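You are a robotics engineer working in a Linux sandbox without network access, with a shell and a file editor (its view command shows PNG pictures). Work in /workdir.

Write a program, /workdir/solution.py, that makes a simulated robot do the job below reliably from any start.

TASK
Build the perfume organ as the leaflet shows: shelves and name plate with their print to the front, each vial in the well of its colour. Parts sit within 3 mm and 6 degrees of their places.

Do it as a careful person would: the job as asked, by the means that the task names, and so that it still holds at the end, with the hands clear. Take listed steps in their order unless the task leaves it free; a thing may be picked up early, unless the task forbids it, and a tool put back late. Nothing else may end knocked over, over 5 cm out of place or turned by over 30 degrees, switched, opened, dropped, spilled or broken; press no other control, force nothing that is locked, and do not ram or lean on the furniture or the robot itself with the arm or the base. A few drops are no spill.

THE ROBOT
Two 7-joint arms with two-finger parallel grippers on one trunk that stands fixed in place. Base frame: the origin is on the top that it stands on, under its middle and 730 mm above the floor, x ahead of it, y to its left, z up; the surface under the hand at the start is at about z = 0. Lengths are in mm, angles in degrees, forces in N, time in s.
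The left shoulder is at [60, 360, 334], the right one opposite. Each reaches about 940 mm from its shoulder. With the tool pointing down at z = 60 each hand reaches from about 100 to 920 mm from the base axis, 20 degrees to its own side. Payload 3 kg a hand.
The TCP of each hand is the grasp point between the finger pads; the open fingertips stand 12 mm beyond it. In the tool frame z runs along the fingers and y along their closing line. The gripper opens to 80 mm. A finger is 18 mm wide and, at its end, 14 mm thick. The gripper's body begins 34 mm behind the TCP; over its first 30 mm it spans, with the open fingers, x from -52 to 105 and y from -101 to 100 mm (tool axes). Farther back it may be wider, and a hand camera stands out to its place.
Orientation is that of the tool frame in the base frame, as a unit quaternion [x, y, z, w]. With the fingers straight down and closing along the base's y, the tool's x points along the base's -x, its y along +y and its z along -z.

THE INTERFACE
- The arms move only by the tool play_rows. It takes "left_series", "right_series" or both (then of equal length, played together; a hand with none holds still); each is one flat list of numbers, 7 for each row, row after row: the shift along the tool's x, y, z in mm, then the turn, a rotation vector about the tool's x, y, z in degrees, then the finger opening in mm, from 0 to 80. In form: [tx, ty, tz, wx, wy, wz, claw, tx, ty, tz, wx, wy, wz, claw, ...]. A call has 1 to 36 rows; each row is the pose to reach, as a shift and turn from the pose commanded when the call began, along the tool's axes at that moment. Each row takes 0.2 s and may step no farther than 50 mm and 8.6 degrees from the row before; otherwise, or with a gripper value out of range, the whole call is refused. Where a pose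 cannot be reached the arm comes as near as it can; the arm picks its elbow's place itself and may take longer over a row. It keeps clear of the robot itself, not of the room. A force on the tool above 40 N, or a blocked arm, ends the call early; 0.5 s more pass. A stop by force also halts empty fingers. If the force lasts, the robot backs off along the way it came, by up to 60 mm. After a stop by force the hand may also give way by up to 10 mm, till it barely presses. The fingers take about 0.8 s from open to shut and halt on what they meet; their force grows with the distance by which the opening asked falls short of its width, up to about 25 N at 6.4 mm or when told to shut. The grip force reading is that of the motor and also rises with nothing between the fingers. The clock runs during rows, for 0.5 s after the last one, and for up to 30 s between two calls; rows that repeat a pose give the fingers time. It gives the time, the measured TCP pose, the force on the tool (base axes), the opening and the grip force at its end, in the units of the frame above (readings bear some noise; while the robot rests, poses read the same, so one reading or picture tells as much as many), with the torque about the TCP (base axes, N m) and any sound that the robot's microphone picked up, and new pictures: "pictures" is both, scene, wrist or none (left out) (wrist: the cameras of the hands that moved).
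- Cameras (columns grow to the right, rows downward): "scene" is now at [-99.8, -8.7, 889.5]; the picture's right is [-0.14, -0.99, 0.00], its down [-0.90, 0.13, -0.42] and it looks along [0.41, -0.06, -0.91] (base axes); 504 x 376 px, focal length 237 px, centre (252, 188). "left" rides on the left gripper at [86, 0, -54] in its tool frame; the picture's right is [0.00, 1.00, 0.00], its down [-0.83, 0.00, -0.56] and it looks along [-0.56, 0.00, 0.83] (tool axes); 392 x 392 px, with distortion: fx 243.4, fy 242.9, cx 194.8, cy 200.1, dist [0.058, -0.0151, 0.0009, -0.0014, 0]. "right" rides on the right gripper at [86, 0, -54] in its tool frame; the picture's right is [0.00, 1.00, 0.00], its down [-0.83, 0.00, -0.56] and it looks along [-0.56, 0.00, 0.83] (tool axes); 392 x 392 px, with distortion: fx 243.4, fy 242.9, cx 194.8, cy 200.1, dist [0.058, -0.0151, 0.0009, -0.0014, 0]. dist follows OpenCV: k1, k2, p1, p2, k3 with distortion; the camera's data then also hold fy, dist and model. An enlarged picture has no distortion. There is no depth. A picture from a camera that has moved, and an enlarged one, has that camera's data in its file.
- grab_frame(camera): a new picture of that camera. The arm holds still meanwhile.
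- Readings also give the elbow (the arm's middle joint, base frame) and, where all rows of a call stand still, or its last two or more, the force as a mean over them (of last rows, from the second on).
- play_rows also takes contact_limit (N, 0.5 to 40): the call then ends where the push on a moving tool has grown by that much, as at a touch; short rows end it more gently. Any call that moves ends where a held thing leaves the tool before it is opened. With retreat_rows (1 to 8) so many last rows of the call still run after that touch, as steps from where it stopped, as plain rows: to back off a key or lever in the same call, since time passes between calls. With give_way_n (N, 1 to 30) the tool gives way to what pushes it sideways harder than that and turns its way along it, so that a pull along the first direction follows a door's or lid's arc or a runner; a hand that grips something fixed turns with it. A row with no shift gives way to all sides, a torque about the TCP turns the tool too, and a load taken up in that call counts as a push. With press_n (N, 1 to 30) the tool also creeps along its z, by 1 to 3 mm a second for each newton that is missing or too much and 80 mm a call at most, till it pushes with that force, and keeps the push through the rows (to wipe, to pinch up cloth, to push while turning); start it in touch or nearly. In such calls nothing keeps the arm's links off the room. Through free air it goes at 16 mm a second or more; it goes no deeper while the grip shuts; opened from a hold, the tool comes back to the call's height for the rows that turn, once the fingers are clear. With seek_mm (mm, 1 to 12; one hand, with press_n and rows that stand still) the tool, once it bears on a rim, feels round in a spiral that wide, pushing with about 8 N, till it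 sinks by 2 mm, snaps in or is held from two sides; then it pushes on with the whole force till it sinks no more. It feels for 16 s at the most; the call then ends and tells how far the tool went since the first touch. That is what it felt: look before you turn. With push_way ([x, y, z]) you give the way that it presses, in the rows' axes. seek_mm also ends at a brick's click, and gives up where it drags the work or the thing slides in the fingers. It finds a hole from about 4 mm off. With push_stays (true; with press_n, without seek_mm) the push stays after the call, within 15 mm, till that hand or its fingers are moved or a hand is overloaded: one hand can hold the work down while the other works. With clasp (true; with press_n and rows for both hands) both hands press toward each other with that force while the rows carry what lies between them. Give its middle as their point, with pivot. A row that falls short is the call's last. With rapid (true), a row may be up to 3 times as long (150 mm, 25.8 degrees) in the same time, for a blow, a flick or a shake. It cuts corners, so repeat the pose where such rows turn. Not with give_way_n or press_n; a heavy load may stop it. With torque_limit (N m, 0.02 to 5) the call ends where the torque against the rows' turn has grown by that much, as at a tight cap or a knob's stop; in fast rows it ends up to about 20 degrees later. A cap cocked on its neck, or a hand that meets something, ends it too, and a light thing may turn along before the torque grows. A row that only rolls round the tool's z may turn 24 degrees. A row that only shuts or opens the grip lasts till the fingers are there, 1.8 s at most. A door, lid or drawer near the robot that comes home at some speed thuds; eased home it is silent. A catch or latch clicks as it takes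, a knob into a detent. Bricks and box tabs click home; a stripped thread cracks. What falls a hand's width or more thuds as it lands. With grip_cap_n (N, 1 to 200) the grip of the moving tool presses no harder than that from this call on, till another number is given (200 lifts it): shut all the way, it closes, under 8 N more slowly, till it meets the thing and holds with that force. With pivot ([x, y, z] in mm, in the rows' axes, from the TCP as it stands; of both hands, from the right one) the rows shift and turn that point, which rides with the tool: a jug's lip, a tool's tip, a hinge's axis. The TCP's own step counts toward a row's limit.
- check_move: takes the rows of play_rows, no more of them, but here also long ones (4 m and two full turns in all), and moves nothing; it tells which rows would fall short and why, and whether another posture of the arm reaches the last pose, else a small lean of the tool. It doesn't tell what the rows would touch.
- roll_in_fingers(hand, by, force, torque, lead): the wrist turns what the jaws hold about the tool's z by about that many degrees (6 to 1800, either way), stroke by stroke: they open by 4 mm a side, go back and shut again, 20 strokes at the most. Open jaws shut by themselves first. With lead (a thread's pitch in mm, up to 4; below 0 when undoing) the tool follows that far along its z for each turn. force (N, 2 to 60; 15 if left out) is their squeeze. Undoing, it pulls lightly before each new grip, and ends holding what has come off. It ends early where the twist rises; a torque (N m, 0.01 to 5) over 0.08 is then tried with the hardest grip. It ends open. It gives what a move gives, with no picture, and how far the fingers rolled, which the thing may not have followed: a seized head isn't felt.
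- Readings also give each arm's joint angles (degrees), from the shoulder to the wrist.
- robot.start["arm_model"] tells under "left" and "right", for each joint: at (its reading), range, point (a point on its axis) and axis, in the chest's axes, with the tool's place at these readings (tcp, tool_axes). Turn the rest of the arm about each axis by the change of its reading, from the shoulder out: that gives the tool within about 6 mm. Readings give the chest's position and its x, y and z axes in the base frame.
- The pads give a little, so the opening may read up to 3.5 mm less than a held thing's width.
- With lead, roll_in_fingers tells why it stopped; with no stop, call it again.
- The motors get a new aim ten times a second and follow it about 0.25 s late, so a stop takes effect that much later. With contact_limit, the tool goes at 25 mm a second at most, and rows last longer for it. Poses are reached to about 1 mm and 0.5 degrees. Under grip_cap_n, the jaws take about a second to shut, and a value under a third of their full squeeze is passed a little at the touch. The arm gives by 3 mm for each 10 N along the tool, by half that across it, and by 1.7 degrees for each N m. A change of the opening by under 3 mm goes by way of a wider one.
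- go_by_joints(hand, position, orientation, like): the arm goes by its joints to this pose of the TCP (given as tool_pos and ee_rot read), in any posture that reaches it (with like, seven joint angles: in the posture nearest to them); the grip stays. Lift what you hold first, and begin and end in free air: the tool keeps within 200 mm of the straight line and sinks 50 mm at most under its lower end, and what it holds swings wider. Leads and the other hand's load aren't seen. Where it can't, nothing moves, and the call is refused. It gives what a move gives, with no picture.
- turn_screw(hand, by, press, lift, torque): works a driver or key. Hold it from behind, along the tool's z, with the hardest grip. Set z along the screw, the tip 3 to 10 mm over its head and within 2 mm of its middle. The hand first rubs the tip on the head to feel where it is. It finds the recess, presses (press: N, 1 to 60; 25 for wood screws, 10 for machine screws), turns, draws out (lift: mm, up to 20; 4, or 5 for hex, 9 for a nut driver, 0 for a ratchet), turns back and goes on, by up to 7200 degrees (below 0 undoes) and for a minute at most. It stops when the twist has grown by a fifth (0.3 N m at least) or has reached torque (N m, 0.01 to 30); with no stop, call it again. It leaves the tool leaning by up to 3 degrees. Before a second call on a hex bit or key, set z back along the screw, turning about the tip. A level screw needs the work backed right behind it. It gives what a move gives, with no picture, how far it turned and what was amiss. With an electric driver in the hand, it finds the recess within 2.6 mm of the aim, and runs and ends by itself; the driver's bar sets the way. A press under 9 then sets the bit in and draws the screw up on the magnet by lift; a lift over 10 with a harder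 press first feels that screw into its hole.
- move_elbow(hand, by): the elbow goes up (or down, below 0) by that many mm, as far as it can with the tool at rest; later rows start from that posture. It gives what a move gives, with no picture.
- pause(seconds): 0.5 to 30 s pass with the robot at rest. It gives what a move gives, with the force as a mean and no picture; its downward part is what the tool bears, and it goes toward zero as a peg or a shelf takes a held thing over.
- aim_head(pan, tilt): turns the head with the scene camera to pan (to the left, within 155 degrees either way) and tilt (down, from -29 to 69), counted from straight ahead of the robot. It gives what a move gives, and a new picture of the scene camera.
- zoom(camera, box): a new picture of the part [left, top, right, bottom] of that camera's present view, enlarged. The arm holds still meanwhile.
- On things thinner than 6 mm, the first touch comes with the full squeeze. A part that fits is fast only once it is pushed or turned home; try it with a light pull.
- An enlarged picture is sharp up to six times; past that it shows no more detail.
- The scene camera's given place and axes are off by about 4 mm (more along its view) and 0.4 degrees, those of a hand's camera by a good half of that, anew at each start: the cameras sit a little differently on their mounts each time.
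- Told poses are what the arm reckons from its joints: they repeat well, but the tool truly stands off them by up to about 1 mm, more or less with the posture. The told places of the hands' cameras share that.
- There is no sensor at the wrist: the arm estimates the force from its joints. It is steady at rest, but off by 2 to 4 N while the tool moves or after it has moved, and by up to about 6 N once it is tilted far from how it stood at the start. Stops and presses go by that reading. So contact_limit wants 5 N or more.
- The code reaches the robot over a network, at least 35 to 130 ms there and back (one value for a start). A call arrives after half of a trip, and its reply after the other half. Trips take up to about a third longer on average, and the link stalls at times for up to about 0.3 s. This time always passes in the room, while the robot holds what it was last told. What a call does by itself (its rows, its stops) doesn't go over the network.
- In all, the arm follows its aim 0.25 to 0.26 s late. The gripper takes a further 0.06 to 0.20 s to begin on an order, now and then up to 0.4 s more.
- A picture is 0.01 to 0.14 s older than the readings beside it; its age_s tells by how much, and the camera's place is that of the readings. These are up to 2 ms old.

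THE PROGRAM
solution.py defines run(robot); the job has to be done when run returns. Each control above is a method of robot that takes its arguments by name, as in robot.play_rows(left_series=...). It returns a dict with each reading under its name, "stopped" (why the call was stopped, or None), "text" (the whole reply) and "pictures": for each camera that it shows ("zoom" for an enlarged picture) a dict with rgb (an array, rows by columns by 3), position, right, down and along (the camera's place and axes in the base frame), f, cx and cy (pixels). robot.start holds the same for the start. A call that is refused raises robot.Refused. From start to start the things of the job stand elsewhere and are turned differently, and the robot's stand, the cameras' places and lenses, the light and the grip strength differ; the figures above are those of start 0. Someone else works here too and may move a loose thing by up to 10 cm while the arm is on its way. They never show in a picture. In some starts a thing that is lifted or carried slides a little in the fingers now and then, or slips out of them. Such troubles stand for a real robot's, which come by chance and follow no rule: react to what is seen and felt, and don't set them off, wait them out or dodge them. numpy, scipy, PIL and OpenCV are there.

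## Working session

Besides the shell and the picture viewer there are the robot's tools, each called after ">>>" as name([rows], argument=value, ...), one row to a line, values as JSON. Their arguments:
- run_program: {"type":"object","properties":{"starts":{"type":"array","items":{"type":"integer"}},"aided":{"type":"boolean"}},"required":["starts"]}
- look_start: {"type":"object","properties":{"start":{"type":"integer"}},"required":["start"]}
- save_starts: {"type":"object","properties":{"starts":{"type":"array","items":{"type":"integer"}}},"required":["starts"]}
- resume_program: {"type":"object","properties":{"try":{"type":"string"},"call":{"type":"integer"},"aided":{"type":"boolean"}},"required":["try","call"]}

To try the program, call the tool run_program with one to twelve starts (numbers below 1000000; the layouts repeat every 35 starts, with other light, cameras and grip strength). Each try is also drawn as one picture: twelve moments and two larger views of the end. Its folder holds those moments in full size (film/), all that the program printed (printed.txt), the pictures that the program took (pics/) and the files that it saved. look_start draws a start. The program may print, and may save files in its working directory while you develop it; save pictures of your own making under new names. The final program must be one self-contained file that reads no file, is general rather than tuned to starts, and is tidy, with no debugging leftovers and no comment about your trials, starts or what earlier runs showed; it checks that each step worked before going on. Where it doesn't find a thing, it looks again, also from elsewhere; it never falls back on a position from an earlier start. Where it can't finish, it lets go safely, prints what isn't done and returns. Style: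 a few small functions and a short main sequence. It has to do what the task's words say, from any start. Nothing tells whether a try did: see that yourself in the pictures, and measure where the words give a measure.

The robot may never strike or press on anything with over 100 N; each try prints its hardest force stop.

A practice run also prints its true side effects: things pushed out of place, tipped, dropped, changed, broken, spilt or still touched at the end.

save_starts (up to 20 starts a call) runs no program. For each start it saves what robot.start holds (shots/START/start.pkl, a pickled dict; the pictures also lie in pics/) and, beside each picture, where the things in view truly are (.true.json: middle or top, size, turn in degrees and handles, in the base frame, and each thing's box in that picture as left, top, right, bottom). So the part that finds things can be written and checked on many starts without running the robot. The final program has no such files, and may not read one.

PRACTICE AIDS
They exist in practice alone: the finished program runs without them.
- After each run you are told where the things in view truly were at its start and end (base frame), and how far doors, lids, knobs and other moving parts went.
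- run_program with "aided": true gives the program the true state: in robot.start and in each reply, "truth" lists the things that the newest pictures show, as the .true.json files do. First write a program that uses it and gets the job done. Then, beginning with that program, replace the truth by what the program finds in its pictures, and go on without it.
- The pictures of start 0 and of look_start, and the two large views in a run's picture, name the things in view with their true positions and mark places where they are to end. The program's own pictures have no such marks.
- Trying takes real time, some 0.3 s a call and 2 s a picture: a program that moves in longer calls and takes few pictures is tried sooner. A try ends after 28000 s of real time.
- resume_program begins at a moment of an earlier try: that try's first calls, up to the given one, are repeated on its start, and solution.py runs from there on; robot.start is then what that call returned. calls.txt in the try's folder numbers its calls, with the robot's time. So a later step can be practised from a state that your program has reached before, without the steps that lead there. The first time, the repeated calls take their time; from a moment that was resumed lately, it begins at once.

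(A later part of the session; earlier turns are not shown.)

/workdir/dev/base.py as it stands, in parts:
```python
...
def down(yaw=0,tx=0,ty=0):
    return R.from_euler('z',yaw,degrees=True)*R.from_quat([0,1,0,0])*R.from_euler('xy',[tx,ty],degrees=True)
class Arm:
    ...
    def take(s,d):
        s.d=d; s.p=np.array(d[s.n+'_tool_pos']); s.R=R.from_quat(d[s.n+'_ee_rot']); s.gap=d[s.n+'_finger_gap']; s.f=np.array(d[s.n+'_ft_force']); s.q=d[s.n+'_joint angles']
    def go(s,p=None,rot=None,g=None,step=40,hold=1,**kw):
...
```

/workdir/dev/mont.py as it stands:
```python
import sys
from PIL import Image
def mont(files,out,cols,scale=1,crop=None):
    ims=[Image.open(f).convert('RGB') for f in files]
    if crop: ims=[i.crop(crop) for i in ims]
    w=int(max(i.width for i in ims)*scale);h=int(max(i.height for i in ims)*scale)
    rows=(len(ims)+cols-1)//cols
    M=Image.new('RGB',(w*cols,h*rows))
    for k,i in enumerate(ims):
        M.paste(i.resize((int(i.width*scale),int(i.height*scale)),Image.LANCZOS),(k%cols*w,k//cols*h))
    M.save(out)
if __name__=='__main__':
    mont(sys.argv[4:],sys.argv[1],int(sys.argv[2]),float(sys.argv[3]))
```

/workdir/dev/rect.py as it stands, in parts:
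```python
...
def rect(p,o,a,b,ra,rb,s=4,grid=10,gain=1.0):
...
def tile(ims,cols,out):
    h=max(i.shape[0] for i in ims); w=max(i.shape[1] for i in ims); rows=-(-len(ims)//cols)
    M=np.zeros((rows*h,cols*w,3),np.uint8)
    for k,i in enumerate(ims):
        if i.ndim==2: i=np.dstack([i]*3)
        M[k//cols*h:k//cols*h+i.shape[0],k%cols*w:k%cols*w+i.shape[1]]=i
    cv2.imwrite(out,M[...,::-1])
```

View /workdir/dev/m.png

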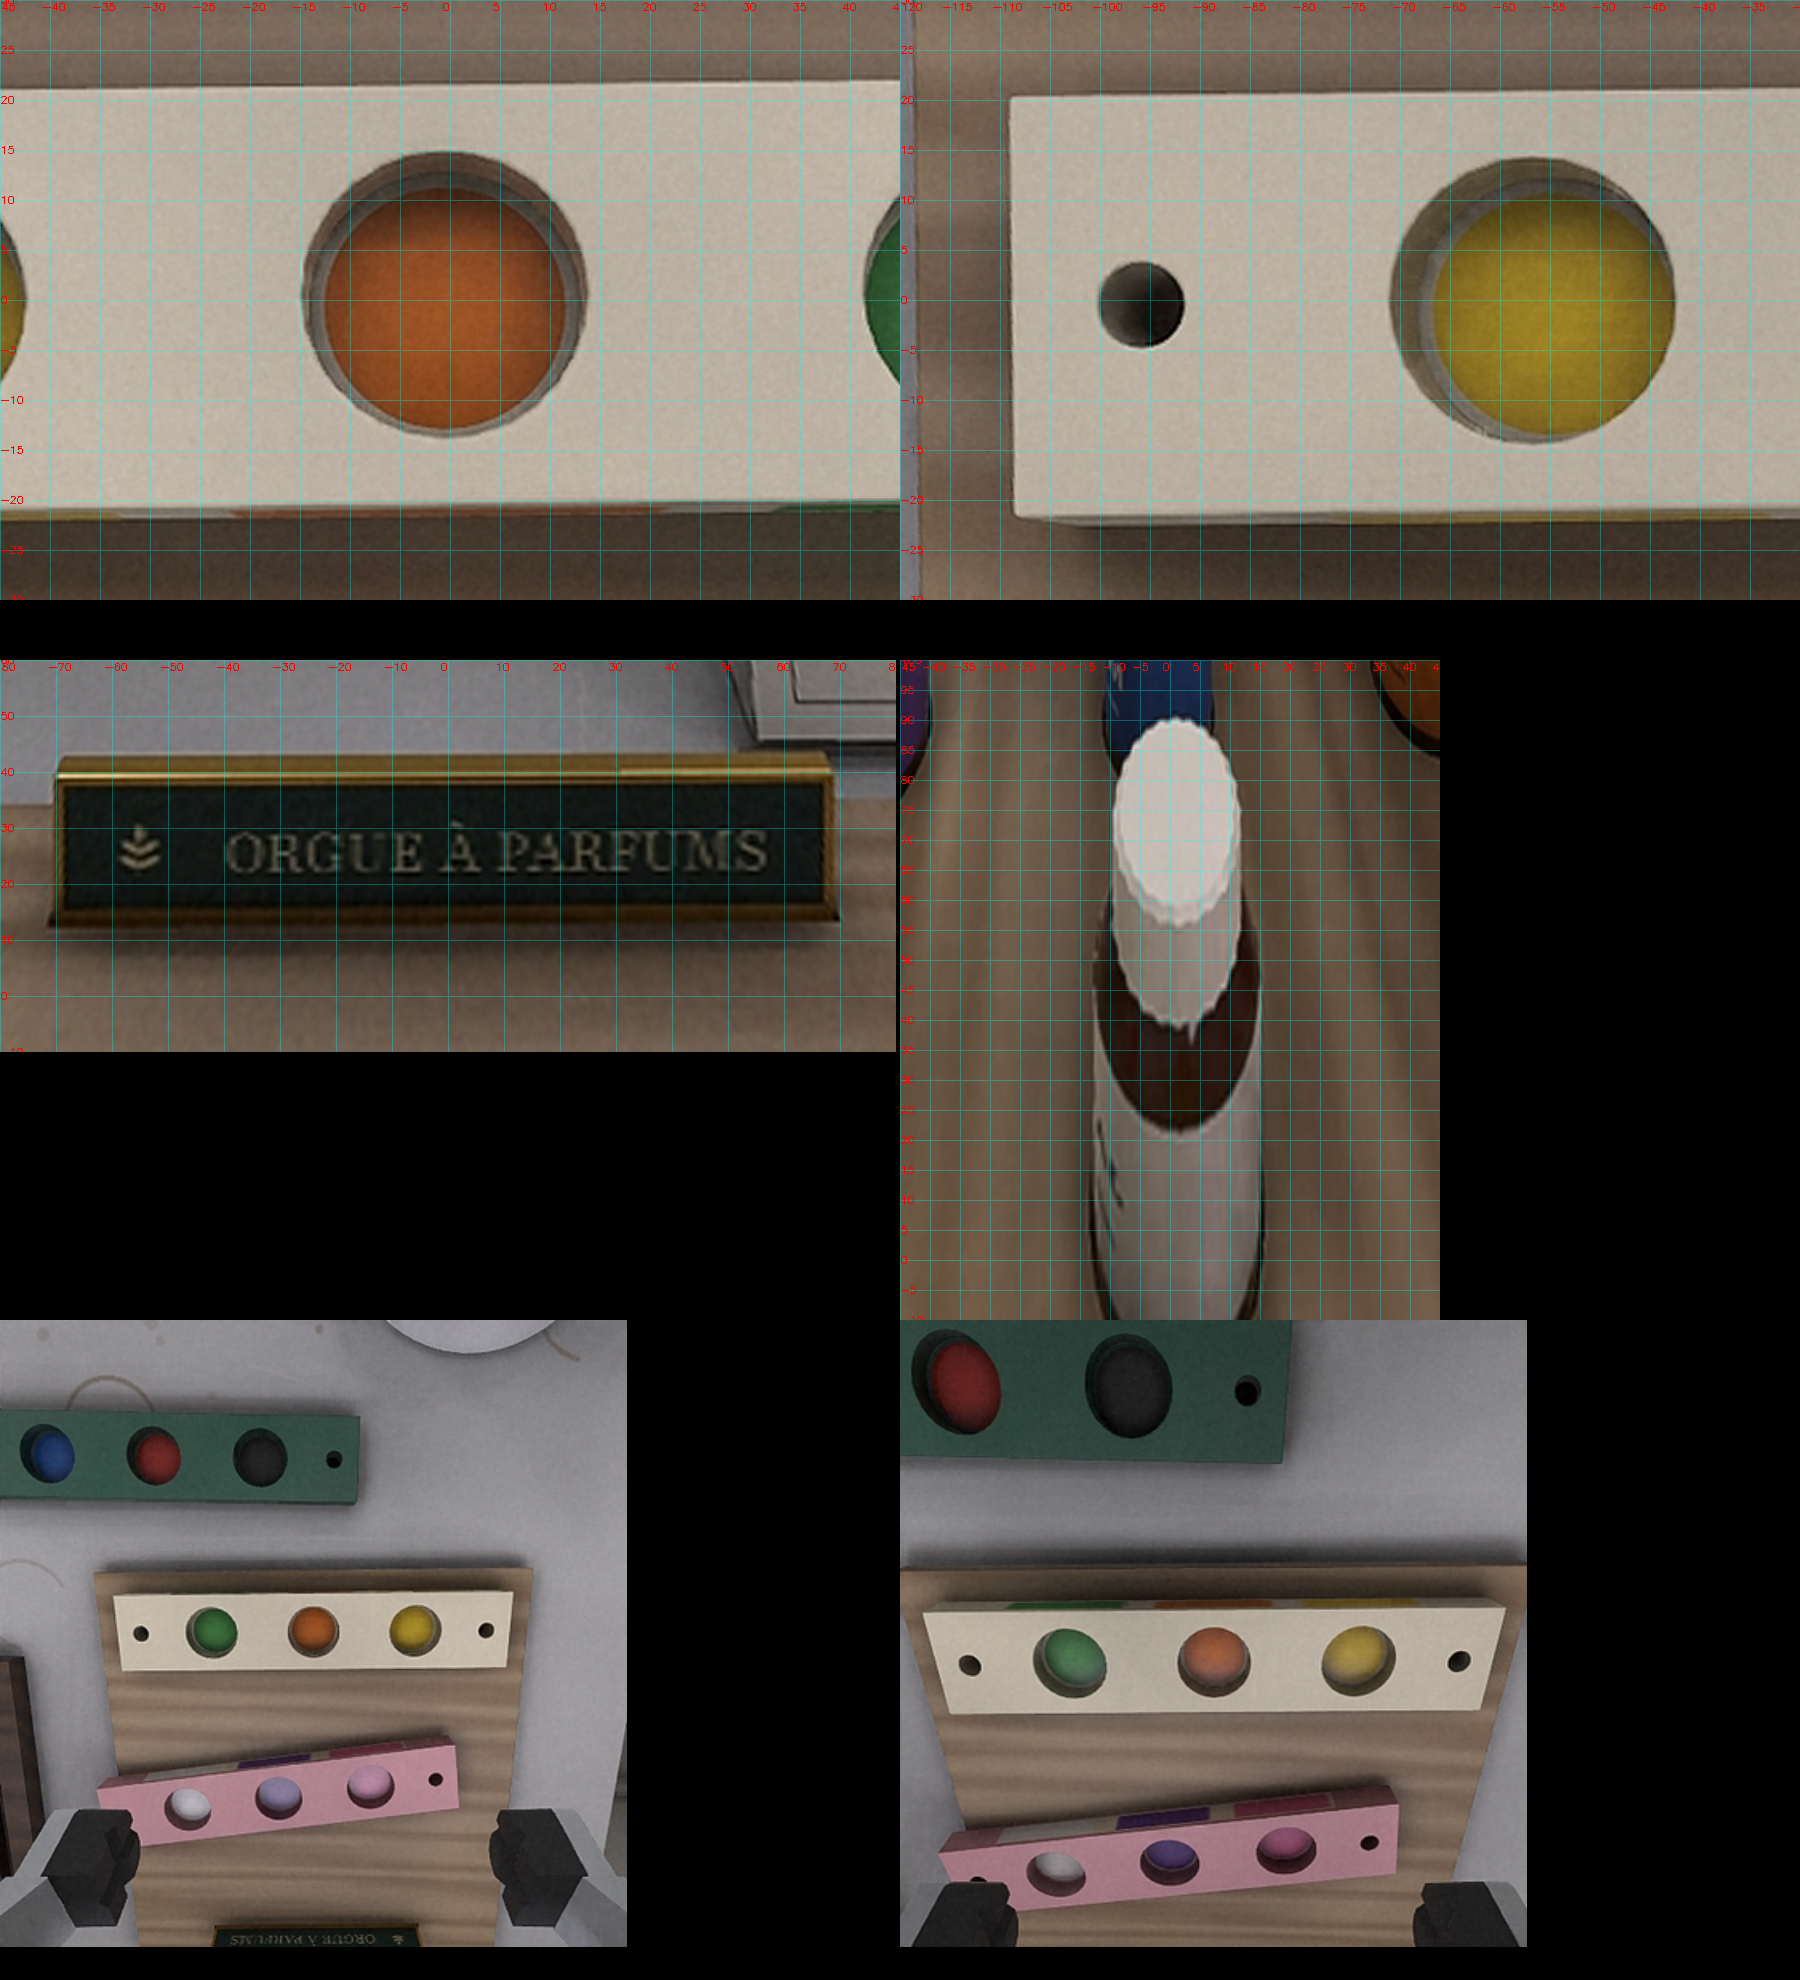

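```bash
cd /workdir; cat >> dev/rect.py <<'E'
import json
def load(f):
    p={k:(np.array(v) if isinstance(v,list) else v) for k,v in json.load(open(f+'.json')).items()}
    p['rgb']=cv2.imread(f+'.png')[...,::-1].copy(); return p
E
cat > dev/t1.py <<'E'
import pickle,sys; sys.path.insert(0,'dev')
from rect import *
ims=[]
p=load('runs/003_start0/pics/006_zoom'); a=np.radians(-92)
ims.append(rect(p,[382,-19,16],[np.cos(a),np.sin(a),0],[-np.sin(a),np.cos(a),0],(-125,125),(-100,100),4,grid=10,gain=1.8))
p=pickle.load(open('shots/5/start.pkl','rb'))['pictures']['scene']
ims.append(rect(p,[0,0,0],[0,-1,0],[1,0,0],(-650,650),(-200,850),.75,grid=100))
tile(ims,2,'dev/m.png')
E
python3 dev/t1.py
```

```text
(no output)
```

View /workdir/dev/m.png

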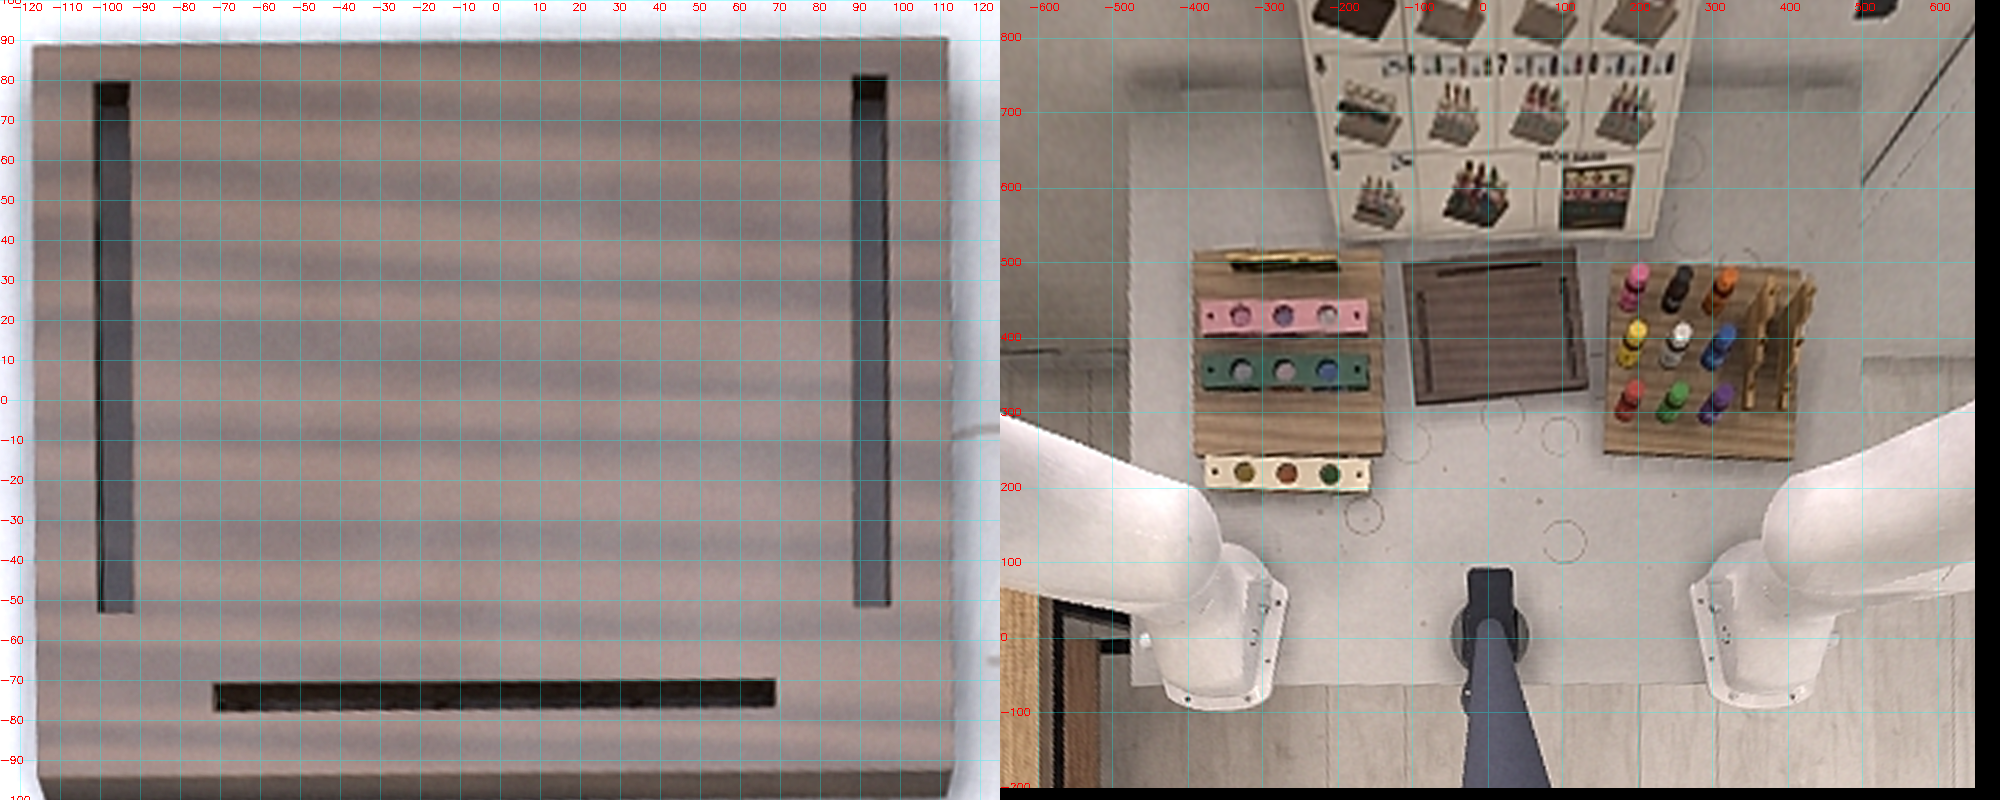

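```bash
cd /workdir; cat > dev/kin.py <<'E'
import numpy as np, pickle
from scipy.spatial.transform import Rotation as R
class Chain:
    def __init__(s,start,hand):
        m=start['arm_model'][hand]
        s.at=np.radians(m['at']); s.lo,s.hi=np.radians(m['range']).T
        s.pt=np.array(m['point'])+start['chest position']; s.ax=np.array(m['axis']); s.ax/=np.linalg.norm(s.ax,axis=1)[:,None]
        s.tcp=np.array(m['tcp'])+start['chest position']; s.rot=np.array(m['tool_axes']).T
    def fk(s,q):
        Q=R.from_rotvec(s.ax*(q-s.at)[:,None]).as_matrix()
        M=np.eye(3); t=np.zeros(3); P=[];A=[]
        for k in range(7):
            P.append(M@s.pt[k]+t); A.append(M@s.ax[k])
            t=t+M@(s.pt[k]-Q[k]@s.pt[k]); M=M@Q[k]
        return M@s.tcp+t, M@s.rot, np.array(P),np.array(A)
    def ik(s,p,M,q,it=60):
        for i in range(it):
            t,N,P,A=s.fk(q)
            e=np.r_[(p-t)/300,R.from_matrix(M@N.T).as_rotvec()]
            J=np.vstack([np.cross(A,t-P).T/300,A.T])
            Ji=J.T@np.linalg.inv(J@J.T+1e-4*np.eye(6))
            g=0.02*(1/np.maximum(s.hi-q,.05)**2-1/np.maximum(q-s.lo,.05)**2)+np.array([0,0,.1,0,.2,0,0])*q
            d=Ji@e-(np.eye(7)-Ji@J)@np.clip(g,-.3,.3)*(i<it-8)
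            q=np.clip(q+d*min(1,.5/np.abs(d).max()),s.lo,s.hi)
        return q,np.linalg.norm(e)*300
E
cat > dev/t1.py <<'E'
import sys; sys.path.insert(0,'dev')
from kin import *
from base import down
st=pickle.load(open('shots/0/start.pkl','rb'))
C={h:Chain(st,h) for h in('left','right')}
print(C['left'].fk(np.radians([43.6, -68.0, -35.5, 163.7, 9.7, 60.2, -70.8]))[0], '330.1 230.2 400.8')
print(C['right'].fk(np.radians([-34.2, -98.5, 78.8, 173.8, 74.6, 90.7, 30.1]))[0], '311.5 -293.8  192.2')
def best(h,p,rot):
    c=C[h]; out=[]
    az=np.arctan2(p[1]-c.pt[0,1],p[0]-c.pt[0,0])*c.ax[0,2]
    for q7 in(-150,60):
        q,e=c.ik(np.array(p,float),rot.as_matrix(),np.r_[az,np.radians([10,0,130,0,40,q7])])
        if e<1: out.append((np.degrees(np.minimum(q-c.lo,c.hi-q).min()),np.degrees(q)))
    return max(out,key=lambda o:o[0]) if out else (-1,np.zeros(7))
for p in([380,-10,50],[330,0,110]):
  for h in C:
    print(p,h,[(y,int(best(h,p,down(y))[0])) for y in range(-180,180,15)])
for h,y in(('left',90),('right',-90)): print(best(h,[380,-10,50],down(y)))
for h,p in [('left',[348,265,30]),('left',[348,265,150]),('left',[300,230,30]),('left',[275,278,30]),('right',[275,278,30]),('right',[209,373,20]),('right',[209,373,200]),('right',[350,341,30]),('right',[350,-360,80]),('right',[350,-360,200]),('right',[311,-400,80]),('left',[311,-400,80]),('left',[350,-360,80]),('left',[350,-360,200]),('right',[290,-195,75]),('right',[290,-195,200]),('right',[290,-250,75]),('left',[440,-320,75]),('left',[440,-320,200]),('right',[360,-310,75]),('right',[360,-310,200])]:
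    m,q=best(h,p,down(0)); print(h,p,int(m),np.round(q))
E
time python3 dev/t1.py
```

```text
[330.04602352 230.43895923 401.21390987] 330.1 230.2 400.8
[ 311.40196298 -293.67748512  192.14356027] 311.5 -293.8  192.2
[380, -10, 50] left [(-180, 35), (-165, 35), (-150, 35), (-135, 35), (-120, 35), (-105, 35), (-90, 35), (-75, 35), (-60, 35), (-45, 35), (-30, 35), (-15, 35), (0, 35), (15, 35), (30, 35), (45, 31), (60, 22), (75, 17), (90, 15), (105, 20), (120, 27), (135, 35), (150, 35), (165, 35)]
[380, -10, 50] right [(-180, 32), (-165, 32), (-150, 32), (-135, 32), (-120, 27), (-105, 20), (-90, 15), (-75, 17), (-60, 23), (-45, 32), (-30, 32), (-15, 32), (0, 32), (15, 32), (30, 32), (45, 32), (60, 32), (75, 32), (90, 32), (105, 32), (120, 32), (135, 32), (150, 32), (165, 32)]
[330, 0, 110] left [(-180, 26), (-165, 26), (-150, 26), (-135, 26), (-120, 26), (-105, 26), (-90, 26), (-75, 26), (-60, 26), (-45, 26), (-30, 26), (-15, 26), (0, 26), (15, 26), (30, 26), (45, 23), (60, 16), (75, 4), (90, 9), (105, 17), (120, 25), (135, 26), (150, 26), (165, 26)]
[330, 0, 110] right [(-180, 26), (-165, 26), (-150, 26), (-135, 26), (-120, 25), (-105, 17), (-90, 9), (-75, 4), (-60, 16), (-45, 23), (-30, 26), (-15, 26), (0, 26), (15, 26), (30, 26), (45, 26), (60, 26), (75, 26), (90, 26), (105, 26), (120, 26), (135, 26), (150, 26), (165, 26)]
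(np.float64(15.585651074875628), array([  10.76619107,   28.37533556,   33.1316111 ,  135.95962422,
        -38.58280507,   24.61378225, -193.41434893]))
(np.float64(15.349190939465133), array([   7.30322254,   27.20587316,   34.29106537,  138.62180268,
        -40.24273248,   23.50949062, -193.65080906]))
left [348, 265, 30] 4 [ 18.  13.   0. 170.   2.  -3.  17.]
left [348, 265, 150] 0 [ 17. -21.   1. 173.   1.  28.  18.]
left [300, 230, 30] -1 [0. 0. 0. 0. 0. 0. 0.]
left [275, 278, 30] -1 [0. 0. 0. 0. 0. 0. 0.]
right [275, 278, 30] 48 [73. 47. -2. 96.  2. 37. 70.]
right [209, 373, 20] 38 [80. 61. -2. 70.  2. 49. 77.]
right [209, 373, 200] 41 [80. 44. -2. 72.  2. 64. 78.]
right [350, 341, 30] 36 [68. 62. -1. 66.  1. 52. 67.]
right [350, -360, 80] -1 [0. 0. 0. 0. 0. 0. 0.]
right [350, -360, 200] 0 [ -0. -35.   1. 174.   1.  41.  -0.]
right [311, -400, 80] -1 [0. 0. 0. 0. 0. 0. 0.]
left [311, -400, 80] 27 [72. 71. -1. 41.  1. 68. 71.]
left [350, -360, 80] 37 [69. 61. -1. 60.  1. 59. 68.]
left [350, -360, 200] 47 [69. 52. -1. 59.  1. 70. 68.]
right [290, -195, 75] -1 [0. 0. 0. 0. 0. 0. 0.]
right [290, -195, 200] -1 [0. 0. 0. 0. 0. 0. 0.]
right [290, -250, 75] -1 [0. 0. 0. 0. 0. 0. 0.]
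left [440, -320, 75] 36 [61. 63. -1. 58.  1. 59. 60.]
left [440, -320, 200] 46 [61. 53. -1. 57.  1. 70. 61.]
right [360, -310, 75] 1 [  9.  -0.   0. 172.  -0.   8.   9.]
right [360, -310, 200] 2 [  9. -32.   1. 171.   1.  40.   9.]
real	0m3.317s
user	0m3.386s
sys	0m0.054s
```

```bash
cd /workdir; cat dev/base.py dev/kin.py - > solution.py <<'E'
def run(robot):
    A={h:Arm(robot,h) for h in('left','right')}; C={h:Chain(robot.start,h) for h in A}
    def best(h,p,rot):
        c=C[h]; out=[]
        az=np.arctan2(p[1]-c.pt[0,1],p[0]-c.pt[0,0])*c.ax[0,2]
        for q7 in(-150,60):
            q,e=c.ik(np.array(p,float),rot.as_matrix(),np.r_[az,np.radians([10,0,130,0,40,q7])])
            if e<1: out.append((np.degrees(np.minimum(q-c.lo,c.hi-q).min()),np.degrees(q)))
        return max(out,key=lambda o:o[0])[1]
    def jump(h,p,rot):
        q=best(h,p,rot)
        try:
            d=robot.go_by_joints(hand=h,position=list(p),orientation=list(rot.as_quat()),like=list(q))
            A[h].take(d); print(h,p,np.round(q),'->',d['clock'],A[h].p,A[h].q,d['stopped']); 
        except robot.Refused as e: print('refused',e)
    jump('left',[330,560,450],down(0)); jump('right',[330,-560,450],down(0))
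    print(A['left'].d['text'])
    robot.grab_frame(camera='scene')
    for pan in (70,-70): robot.aim_head(pan=pan,tilt=25)
    robot.aim_head(pan=0,tilt=63)
    jump('left',[160,690,450],down(60)); jump('right',[160,-690,450],down(-60))
    robot.grab_frame(camera='scene')
    jump('right',[209,373,200],down(0))
    robot.grab_frame(camera='scene')
    r=robot.check_move(right_series=[0,0,150,0,0,0,40]); print(r['text'])
    jump('right',[209,373,200],down(180))
    r=robot.check_move(right_series=[0,0,150,0,0,0,40]); print(r['text'],r.keys())
    jump('right',[209,373,200],down(90))
    r=robot.check_move(right_series=[0,0,150,0,0,0,40]); print(r['text'])
    a=A['right']
    jump('right',[382,-19,120],down(0))
    a.go([382,-19,35],g=80)
    d=a.go([382,-19,20],contact_limit=6); print(d['text'])
    rows=[[k*4,0,0,0,0,0,80] for k in range(1,25)]
    d=robot.play_rows(right_series=[float(x) for r in rows for x in r],press_n=12); a.take(d); print(d['text'])
    rows=[[0,0,0,0,0,k*2,80] for k in range(1,25)]
    d=robot.play_rows(right_series=[float(x) for r in rows for x in r],press_n=12); a.take(d); print(d['text'])
    a.go(a.p+[0,0,100])
E
```

```text
(no output)
```

>>> run_program(starts=[0], aided=true)

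```text
start 0: the program ran to its end; ended at 26 s after 22 calls; force stops 2, the hardest at 40 N; side effects: none; picture: runs/006_start0/film.png
truly, at the start (base frame, mm): organ base middle [382.0, -19.0, 8.0], turned -92.0 degrees; stepped side middle [353.0, -359.0, 52.0], turned -95.0 degrees; stepped side middle [349.0, -404.0, 52.0], turned -95.0 degrees; green organ shelf middle [184.0, 194.0, 8.0], turned -91.0 degrees; black essence vial middle [433.0, -262.0, 43.0], turned -95.0 degrees; red essence vial middle [294.0, -195.0, 43.0], turned -95.0 degrees; blue essence vial middle [357.0, -311.0, 43.0], turned -95.0 degrees; pink organ shelf middle [377.0, 257.0, 20.0], turned -82.0 degrees; pink essence vial middle [438.0, -207.0, 43.0], turned -95.0 degrees; purple essence vial middle [285.0, -305.0, 43.0], turned -95.0 degrees; white essence vial middle [361.0, -256.0, 43.0], turned -95.0 degrees; cream organ shelf middle [275.0, 278.0, 20.0], turned -90.0 degrees; yellow essence vial middle [366.0, -201.0, 43.0], turned -95.0 degrees; orange essence vial middle [428.0, -317.0, 43.0], turned -95.0 degrees; green essence vial middle [290.0, -250.0, 43.0], turned -95.0 degrees; name plate middle [485.0, 280.0, 21.0], turned -90.0 degrees
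truly, at the end (base frame, mm): organ base middle [382.0, -19.0, 8.0], turned -92.0 degrees; stepped side middle [353.0, -359.0, 52.0], turned -95.0 degrees; stepped side middle [349.0, -404.0, 52.0], turned -95.0 degrees; green organ shelf middle [184.0, 194.0, 8.0], turned -91.0 degrees; black essence vial middle [433.0, -262.0, 43.0], turned -95.0 degrees; red essence vial middle [294.0, -195.0, 43.0], turned -95.0 degrees; blue essence vial middle [357.0, -311.0, 43.0], turned -95.0 degrees; pink organ shelf middle [377.0, 257.0, 20.0], turned -82.0 degrees; pink essence vial middle [438.0, -207.0, 43.0], turned -95.0 degrees; purple essence vial middle [285.0, -305.0, 43.0], turned -95.0 degrees; white essence vial middle [361.0, -256.0, 43.0], turned -95.0 degrees; cream organ shelf middle [275.0, 278.0, 20.0], turned -90.0 degrees; yellow essence vial middle [366.0, -201.0, 43.0], turned -95.0 degrees; orange essence vial middle [428.0, -317.0, 43.0], turned -95.0 degrees; green essence vial middle [290.0, -250.0, 43.0], turned -95.0 degrees; name plate middle [485.0, 280.0, 21.0], turned -90.0 degrees
-3.1, 14.2, 49.0]
right_elbow: [206.1, -214.0, 586.9]
right joints allow a turn about the tool's z of: [120.0, -300.0]
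chest position: [-0.0, 0.0, 334.1]
chest axes: [[1.0, 0.0, 0.0], [0.0, 1.0, 0.0], [0.0, 0.0, 1.0]]
head pan, tilt: [0.0, 62.9]
stopped in row 2 (right hand): the force on the tool changed by as much as was asked; the commanded pose now lies on the row's line, as far along as the tool got
clock: 22.4
left_tool_pos: [160.0, 690.1, 450.1]
left_ee_rot: [-0.501, 0.866, 0.0, -0.001]
left_ft_force: [-2.0, 1.4, 0.5]
left_moment: [-0.15, -0.26, 0.12]
left_finger_gap: 79.9
left_gripper_force: 0.0
left_joint angles: [-68.1, -39.1, -3.7, 137.4, -2.5, 81.7, -10.6]
left_elbow: [5.0, 236.2, 630.9]
right_tool_pos: [373.2, -18.5, 28.5]
right_ee_rot: [-0.001, 1.0, -0.002, 0.003]
right_ft_force: [1.7, -0.2, 1.3]
right_moment: [0.13, 0.25, 0.06]
right_finger_gap: 79.9
right_gripper_force: 0.0
right_joint angles: [45.8, 24.0, 1.2, 142.2, -3.6, 13.7, 50.3]
right_elbow: [200.8, -213.0, 588.9]
right joints allow a turn about the tool's z of: [120.0, -300.0]
chest position: [-0.0, 0.0, 334.1]
chest axes: [[1.0, 0.0, 0.0], [0.0, 1.0, 0.0], [0.0, 0.0, 1.0]]
head pan, tilt: [0.0, 62.9]
stops so far: 1, the hardest at 40 N
stopped in row 5 (right hand): the force on the tool passed its limit at 40 N (the readings are from after the stop); the commanded pose is now the measured one
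clock: 24.9
left_tool_pos: [160.1, 690.1, 450.1]
left_ee_rot: [-0.501, 0.866, 0.0, -0.001]
left_ft_force: [-0.5, 1.1, 1.1]
left_moment: [-0.16, -0.08, 0.1]
left_finger_gap: 79.9
left_gripper_force: 0.1
left_joint angles: [-68.1, -39.1, -3.7, 137.4, -2.5, 81.7, -10.6]
left_elbow: [5.0, 236.2, 630.9]
right_tool_pos: [377.7, -18.7, 28.3]
right_ee_rot: [0.138, 0.99, -0.001, 0.002]
right_ft_force: [1.2, 0.8, 0.9]
right_moment: [0.09, 0.05, 0.05]
right_finger_gap: 79.9
right_gripper_force: 0.1
right_joint angles: [48.9, 24.3, -1.5, 141.7, 1.5, 13.9, 62.1]
right_elbow: [195.9, -206.9, 587.9]
right joints allow a turn about the tool's z of: [100.0, -320.0]
chest position: [-0.0, 0.0, 334.1]
chest axes: [[1.0, 0.0, 0.0], [0.0, 1.0, 0.0], [0.0, 0.0, 1.0]]
head pan, tilt: [0.0, 62.9]
stops so far: 2, the hardest at 40 N
stopped in row 10 (right hand): the force on the tool passed its limit at 40 N (the readings are from after the stop); the commanded pose is now the measured one
right -> [377.7 -18.7 128.3] at [377.2 -18.6 128.8] gap 79.9 f [ 0.9 -0.5  0. ] q [49.7, 7.8, -2.4, 144.2, 0.0, 27.9, 63.2]
```

```bash
cd /workdir; grep -v -E "^(left_|right_|chest|head)" runs/006_start0/printed.txt | cut -c1-400; cat runs/006_start0/calls.txt;  python3 dev/mont.py dev/m.png 3 1.2 $(ls runs/006_start0/pics/*.png | grep -v 000_)
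```

```text
left [330, 560, 450] [-35. -41.  -1. 139.  -1.  82. -36.] -> 2.1 [329.8 560.4 450.1] [-34.5, -40.8, -1.5, 138.6, -1.1, 82.1, -35.6] None
right [330, -560, 450] [-35. -41.  -1. 139.  -1.  82. -36.] -> 3.9 [ 330.1 -560.   450.1] [-34.6, -40.8, -1.5, 138.6, -0.9, 82.1, -35.7] None
clock: 2.1
left [160, 690, 450] [-70. -39.  -2. 137.  -1.  82. -12.] -> 12.2 [159.4 690.1 449.9] [-68.2, -39.2, -3.7, 137.4, -2.5, 81.7, -10.6] None
right [160, -690, 450] [-70. -39.  -2. 137.  -1.  82. -12.] -> 13.9 [ 159.5 -690.   450.4] [-68.3, -39.0, -3.7, 137.2, -2.3, 82.0, -10.8] None
refused it found no way there; nothing moved
every row is in reach
refused it found no way there; nothing moved
every row is in reach dict_keys(['stopped', 'text', 'every row is in reach', 'truth', 'pictures'])
refused it found no way there; nothing moved
every row is in reach
right [382, -19, 120] [ 46.  10.   0. 144.  -0.  27.  47.] -> 18.3 [381.4 -18.5 119.3] [43.1, 9.6, 3.5, 143.6, -0.6, 26.9, 47.3] None
right -> [382. -19.  35.] at [382.7 -19.9  35.8] gap 79.9 f [0.9 0.4 0.5] q [44.0, 23.3, 2.0, 141.6, -3.0, 15.0, 48.9] 
right -> [382. -19.  20.] at [383.3 -19.1  28.4] gap 79.9 f [1.2 1.2 1.9] q [44.2, 24.6, 1.8, 141.1, -3.1, 14.2, 49.0] stopped in row 2 (right hand): the force on the tool changed by as much as was asked; the commanded pose now lies on the row's line, as far along as the tool got
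clock: 20.9
right joints allow a turn about the tool's z of: [120.0, -300.0]
stopped in row 2 (right hand): the force on the tool changed by as much as was asked; the commanded pose now lies on the row's line, as far along as the tool got
clock: 22.4
right joints allow a turn about the tool's z of: [120.0, -300.0]
stops so far: 1, the hardest at 40 N
stopped in row 5 (right hand): the force on the tool passed its limit at 40 N (the readings are from after the stop); the commanded pose is now the measured one
clock: 24.9
right joints allow a turn about the tool's z of: [100.0, -320.0]
stops so far: 2, the hardest at 40 N
stopped in row 10 (right hand): the force on the tool passed its limit at 40 N (the readings are from after the stop); the commanded pose is now the measured one
right -> [377.7 -18.7 128.3] at [377.2 -18.6 128.8] gap 79.9 f [ 0.9 -0.5  0. ] q [49.7, 7.8, -2.4, 144.2, 0.0, 27.9, 63.2] 
1 2.1 s go_by_joints
2 3.9 s go_by_joints
3 3.9 s grab_frame
4 5.9 s aim_head
5 8.6 s aim_head
6 10.4 s aim_head
7 12.2 s go_by_joints
8 13.9 s go_by_joints
9 13.9 s grab_frame
10 14.0 s grab_frame
11 14.1 s check_move
12 14.2 s check_move
13 14.3 s check_move
14 18.3 s go_by_joints
15 19.6 s play_rows
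16 20.9 s play_rows
17 22.4 s play_rows
18 24.9 s play_rows
19 26.2 s play_rows
```

View /workdir/dev/m.png

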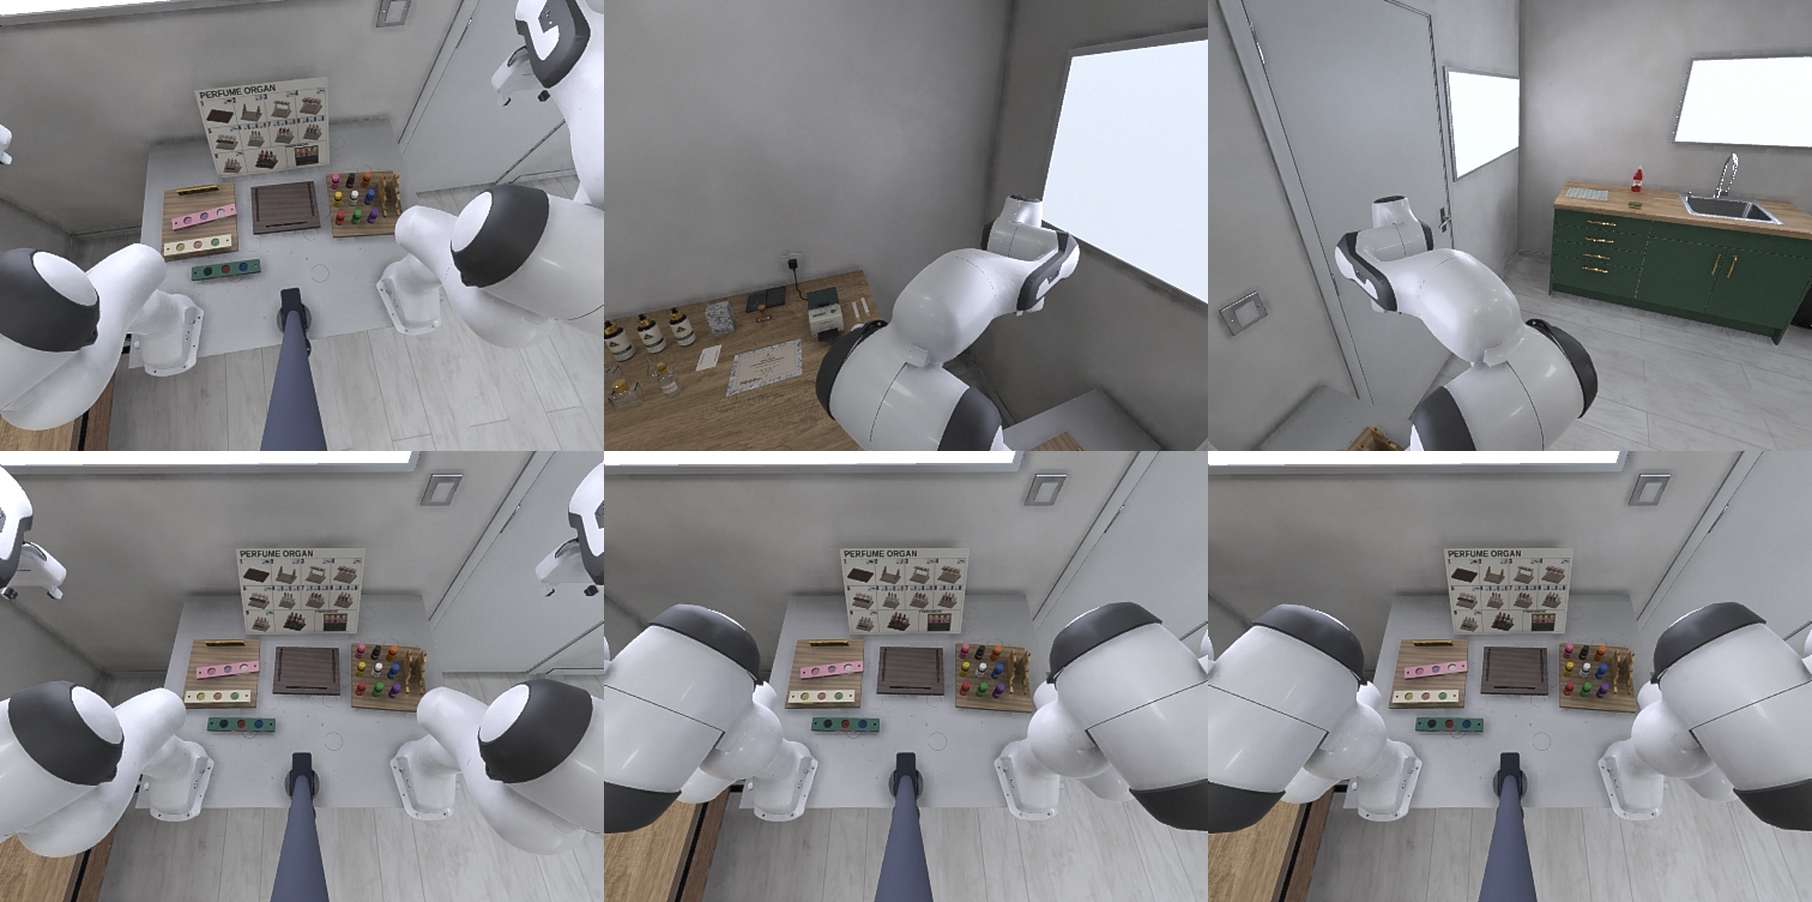

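```bash
cd /workdir; cat > dev/x.py <<'E'
def setup(robot):
    global A,C
    A={h:Arm(robot,h) for h in('left','right')}; C={h:Chain(robot.start,h) for h in A}
def best(h,p,rot):
    c=C[h]; out=[]
    az=np.arctan2(p[1]-c.pt[0,1],p[0]-c.pt[0,0])*c.ax[0,2]
    for q7 in(-150,60):
        q,e=c.ik(np.array(p,float),rot.as_matrix(),np.r_[az,np.radians([10,0,130,0,40,q7])])
        if e<1: out.append((np.degrees(np.minimum(q-c.lo,c.hi-q).min()),np.degrees(q)))
    return max(out,key=lambda o:o[0])[1]
def jump(h,p,rot):
    q=best(h,p,rot); robot=A[h].r
    try:
        d=robot.go_by_joints(hand=h,position=[float(x) for x in p],orientation=list(rot.as_quat()),like=list(q))
        A[h].take(d); print(h,p,np.round(q),'->',d['clock'],A[h].p,A[h].q,d['stopped']); return True
    except robot.Refused as e: print(h,p,'refused',e)
def brief(d): return '\n'.join(l for l in d['text'].split('\n') if not l.startswith(('left_','right_','chest','head')))
E
cat dev/base.py dev/kin.py dev/x.py - > solution.py <<'E'
def run(robot):
    setup(robot)
    jump('left',[200,760,420],down(60))
    a=A['right']
    jump('right',[382,-19,160],down(0))
    a.go([260,-19,120],down(0),g=0); a.go([260,-19,18])
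    d=a.go([310,-19,18],contact_limit=12); print(brief(d))
    a.go(a.p+[-10,0,0]); a.go(a.p+[0,0,150],g=40)
    jump('right',[350,200,250],down(0))
    for yaw in (0,90,180,-60,45,135):
        if jump('right',[330,330,200],down(yaw)):
            for P in ([209,373,20],[209,340,20],[180,300,20]):
                t=a.R.inv().apply(np.array([P[0],P[1],200])-a.p); t2=a.R.inv().apply(np.array(P)-a.p)
                r=robot.check_move(right_series=[*t,0,0,0,40,*t2,0,0,0,40]); print(yaw,P,r['text'])
    jump('right',[330,330,200],down(0))
    robot.grab_frame(camera='scene')
    jump('right',[382,-19,260],down(0))
    jump('right',[200,-760,420],down(-60))
    robot.grab_frame(camera='scene')
    jump('left',[120,800,420],down(60))
    jump('right',[120,-800,420],down(-60))
    robot.grab_frame(camera='scene')
    jump('left',[440,620,420],down(60))
    jump('right',[440,-620,420],down(-60))
    robot.grab_frame(camera='scene')
E
```

```text
(no output)
```

>>> run_program(starts=[0], aided=true)

```text
start 0: the program ran to its end; ended at 31 s after 25 calls; force stops 0; side effects: none; picture: runs/007_start0/film.png
truly, at the start (base frame, mm): organ base middle [382.0, -19.0, 8.0], turned -92.0 degrees; stepped side middle [353.0, -359.0, 52.0], turned -95.0 degrees; stepped side middle [349.0, -404.0, 52.0], turned -95.0 degrees; green organ shelf middle [184.0, 194.0, 8.0], turned -91.0 degrees; black essence vial middle [433.0, -262.0, 43.0], turned -95.0 degrees; red essence vial middle [294.0, -195.0, 43.0], turned -95.0 degrees; blue essence vial middle [357.0, -311.0, 43.0], turned -95.0 degrees; pink organ shelf middle [377.0, 257.0, 20.0], turned -82.0 degrees; pink essence vial middle [438.0, -207.0, 43.0], turned -95.0 degrees;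 purple essence vial middle [285.0, -305.0, 43.0], turned -95.0 degrees; white essence vial middle [361.0, -256.0, 43.0], turned -95.0 degrees; cream organ shelf middle [275.0, 278.0, 20.0], turned -90.0 degrees; yellow essence vial middle [366.0, -201.0, 43.0], turned -95.0 degrees; orange essence vial middle [428.0, -317.0, 43.0], turned -95.0 degrees; green essence vial middle [290.0, -250.0, 43.0], turned -95.0 degrees; name plate middle [485.0, 280.0, 21.0], turned -90.0 degrees
truly, at the end (base frame, mm): organ base middle [410.0, -17.0, 8.0], turned -90.0 degrees; stepped side middle [353.0, -359.0, 52.0], turned -95.0 degrees; stepped side middle [349.0, -404.0, 52.0], turned -95.0 degrees; green organ shelf middle [184.0, 194.0, 8.0], turned -91.0 degrees; black essence vial middle [433.0, -262.0, 43.0], turned -95.0 degrees; red essence vial middle [294.0, -195.0, 43.0], turned -95.0 degrees; blue essence vial middle [357.0, -311.0, 43.0], turned -95.0 degrees; pink organ shelf middle [377.0, 257.0, 20.0], turned -82.0 degrees; pink essence vial middle [438.0, -207.0, 43.0], turned -95.0 degrees; purple essence vial middle [285.0, -305.0, 43.0], turned -95.0 degrees; white essence vial middle [361.0, -256.0, 43.0], turned -95.0 degrees; cream organ shelf middle [275.0, 278.0, 20.0], turned -90.0 degrees; yellow essence vial middle [366.0, -201.0, 43.0], turned -95.0 degrees; orange essence vial middle [428.0, -317.0, 43.0], turned -95.0 degrees; green essence vial middle [290.0, -250.0, 43.0], turned -95.0 degrees; name plate middle [485.0, 280.0, 21.0], turned -90.0 degrees
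left [200, 760, 420] [-68. -25.  -2. 131.  -1.  74. -10.] -> 3.0 [199.8 760.2 419.8] [-66.2, -24.6, -3.9, 130.9, -1.5, 73.5, -9.1] None
right [382, -19, 160] [ 45.   4.   1. 143.  -0.  33.  47.] -> 5.0 [381.6 -19.2 159.5] [36.5, 3.7, 10.0, 143.4, -1.4, 33.0, 47.6] None
right -> [260. -19. 120.] at [260.3 -18.9 120.5] gap 0.0 f [ 1.   0.4 -0.2] q [42.7, 0.1, 16.9, 157.3, -0.1, 22.5, 59.8] 
right -> [260. -19.  18.] at [260.  -18.8  18.6] gap 0.0 f [0.8 1.2 0.7] q [49.9, 21.1, 5.4, 153.3, -18.8, 5.9, 73.8] 
right -> [310. -19.  18.] at [309.1 -18.9  18.2] gap 0.0 f [-7.7 -1.7 12.9] q [43.1, 23.2, 7.0, 148.6, -17.9, 8.8, 67.3] 
clock: 10.6
right joints allow a turn about the tool's z of: [110.0, -310.0]
right -> [299.1 -18.9  18.2] at [300.4 -18.7  18. ] gap 0.0 f [2.1 0.3 0.5] q [44.4, 22.8, 6.5, 149.5, -18.1, 8.1, 68.5] 
right -> [300.4 -18.7 168. ] at [300.2 -18.5 167. ] gap 40.0 f [ 1.1  0.2 -0.5] q [35.3, -5.1, 20.1, 152.8, 3.3, 31.9, 52.6] 
right [350, 200, 250] [ 63.  19.  -0. 106.   0.  55.  63.] -> 15.2 [350.3 200.2 249.6] [61.6, 18.8, 1.1, 105.7, -0.5, 55.5, 62.9] None
right [330, 330, 200] refused it found no way there; nothing moved
right [330, 330, 200] refused it found no way there; nothing moved
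right [330, 330, 200] refused it found no way there; nothing moved
right [330, 330, 200] refused it found no way there; nothing moved
right [330, 330, 200] refused it found no way there; nothing moved
right [330, 330, 200] refused it found no way there; nothing moved
right [330, 330, 200] refused it found no way there; nothing moved
right [382, -19, 260] [ 44.  -8.   2. 139.   0.  49.  46.] -> 17.5 [381.7 -19.1 260.4] [45.2, -8.1, 1.5, 139.4, 0.3, 48.5, 46.3] None
right [200, -760, 420] [-68. -25.  -2. 131.  -1.  74. -10.] -> 21.4 [ 199.1 -759.8  420.4] [-66.2, -24.6, -4.1, 130.8, -1.5, 73.8, -9.4] None
left [120, 800, 420] [-78. -21.  -4. 128.  -1.  73. -21.] -> 23.3 [121.7 799.5 420. ] [-76.1, -21.0, -5.2, 127.6, -2.0, 73.3, -20.2] None
right [120, -800, 420] [-78. -21.  -4. 128.  -1.  73. -21.] -> 25.1 [ 120.8 -800.2  420. ] [-76.3, -20.8, -5.2, 127.5, -1.7, 73.3, -20.6] None
left [440, 620, 420] [-34. -18.  -0. 125.  -0.  73.  26.] -> 27.9 [439.5 620.6 420.7] [-33.7, -17.9, -0.7, 124.8, -0.2, 73.2, 25.8] None
right [440, -620, 420] [-34. -18.  -0. 125.  -0.  73.  26.] -> 30.6 [ 439.9 -620.1  419.8] [-33.2, -17.9, -1.0, 124.9, -0.3, 73.1, 25.8] None
```

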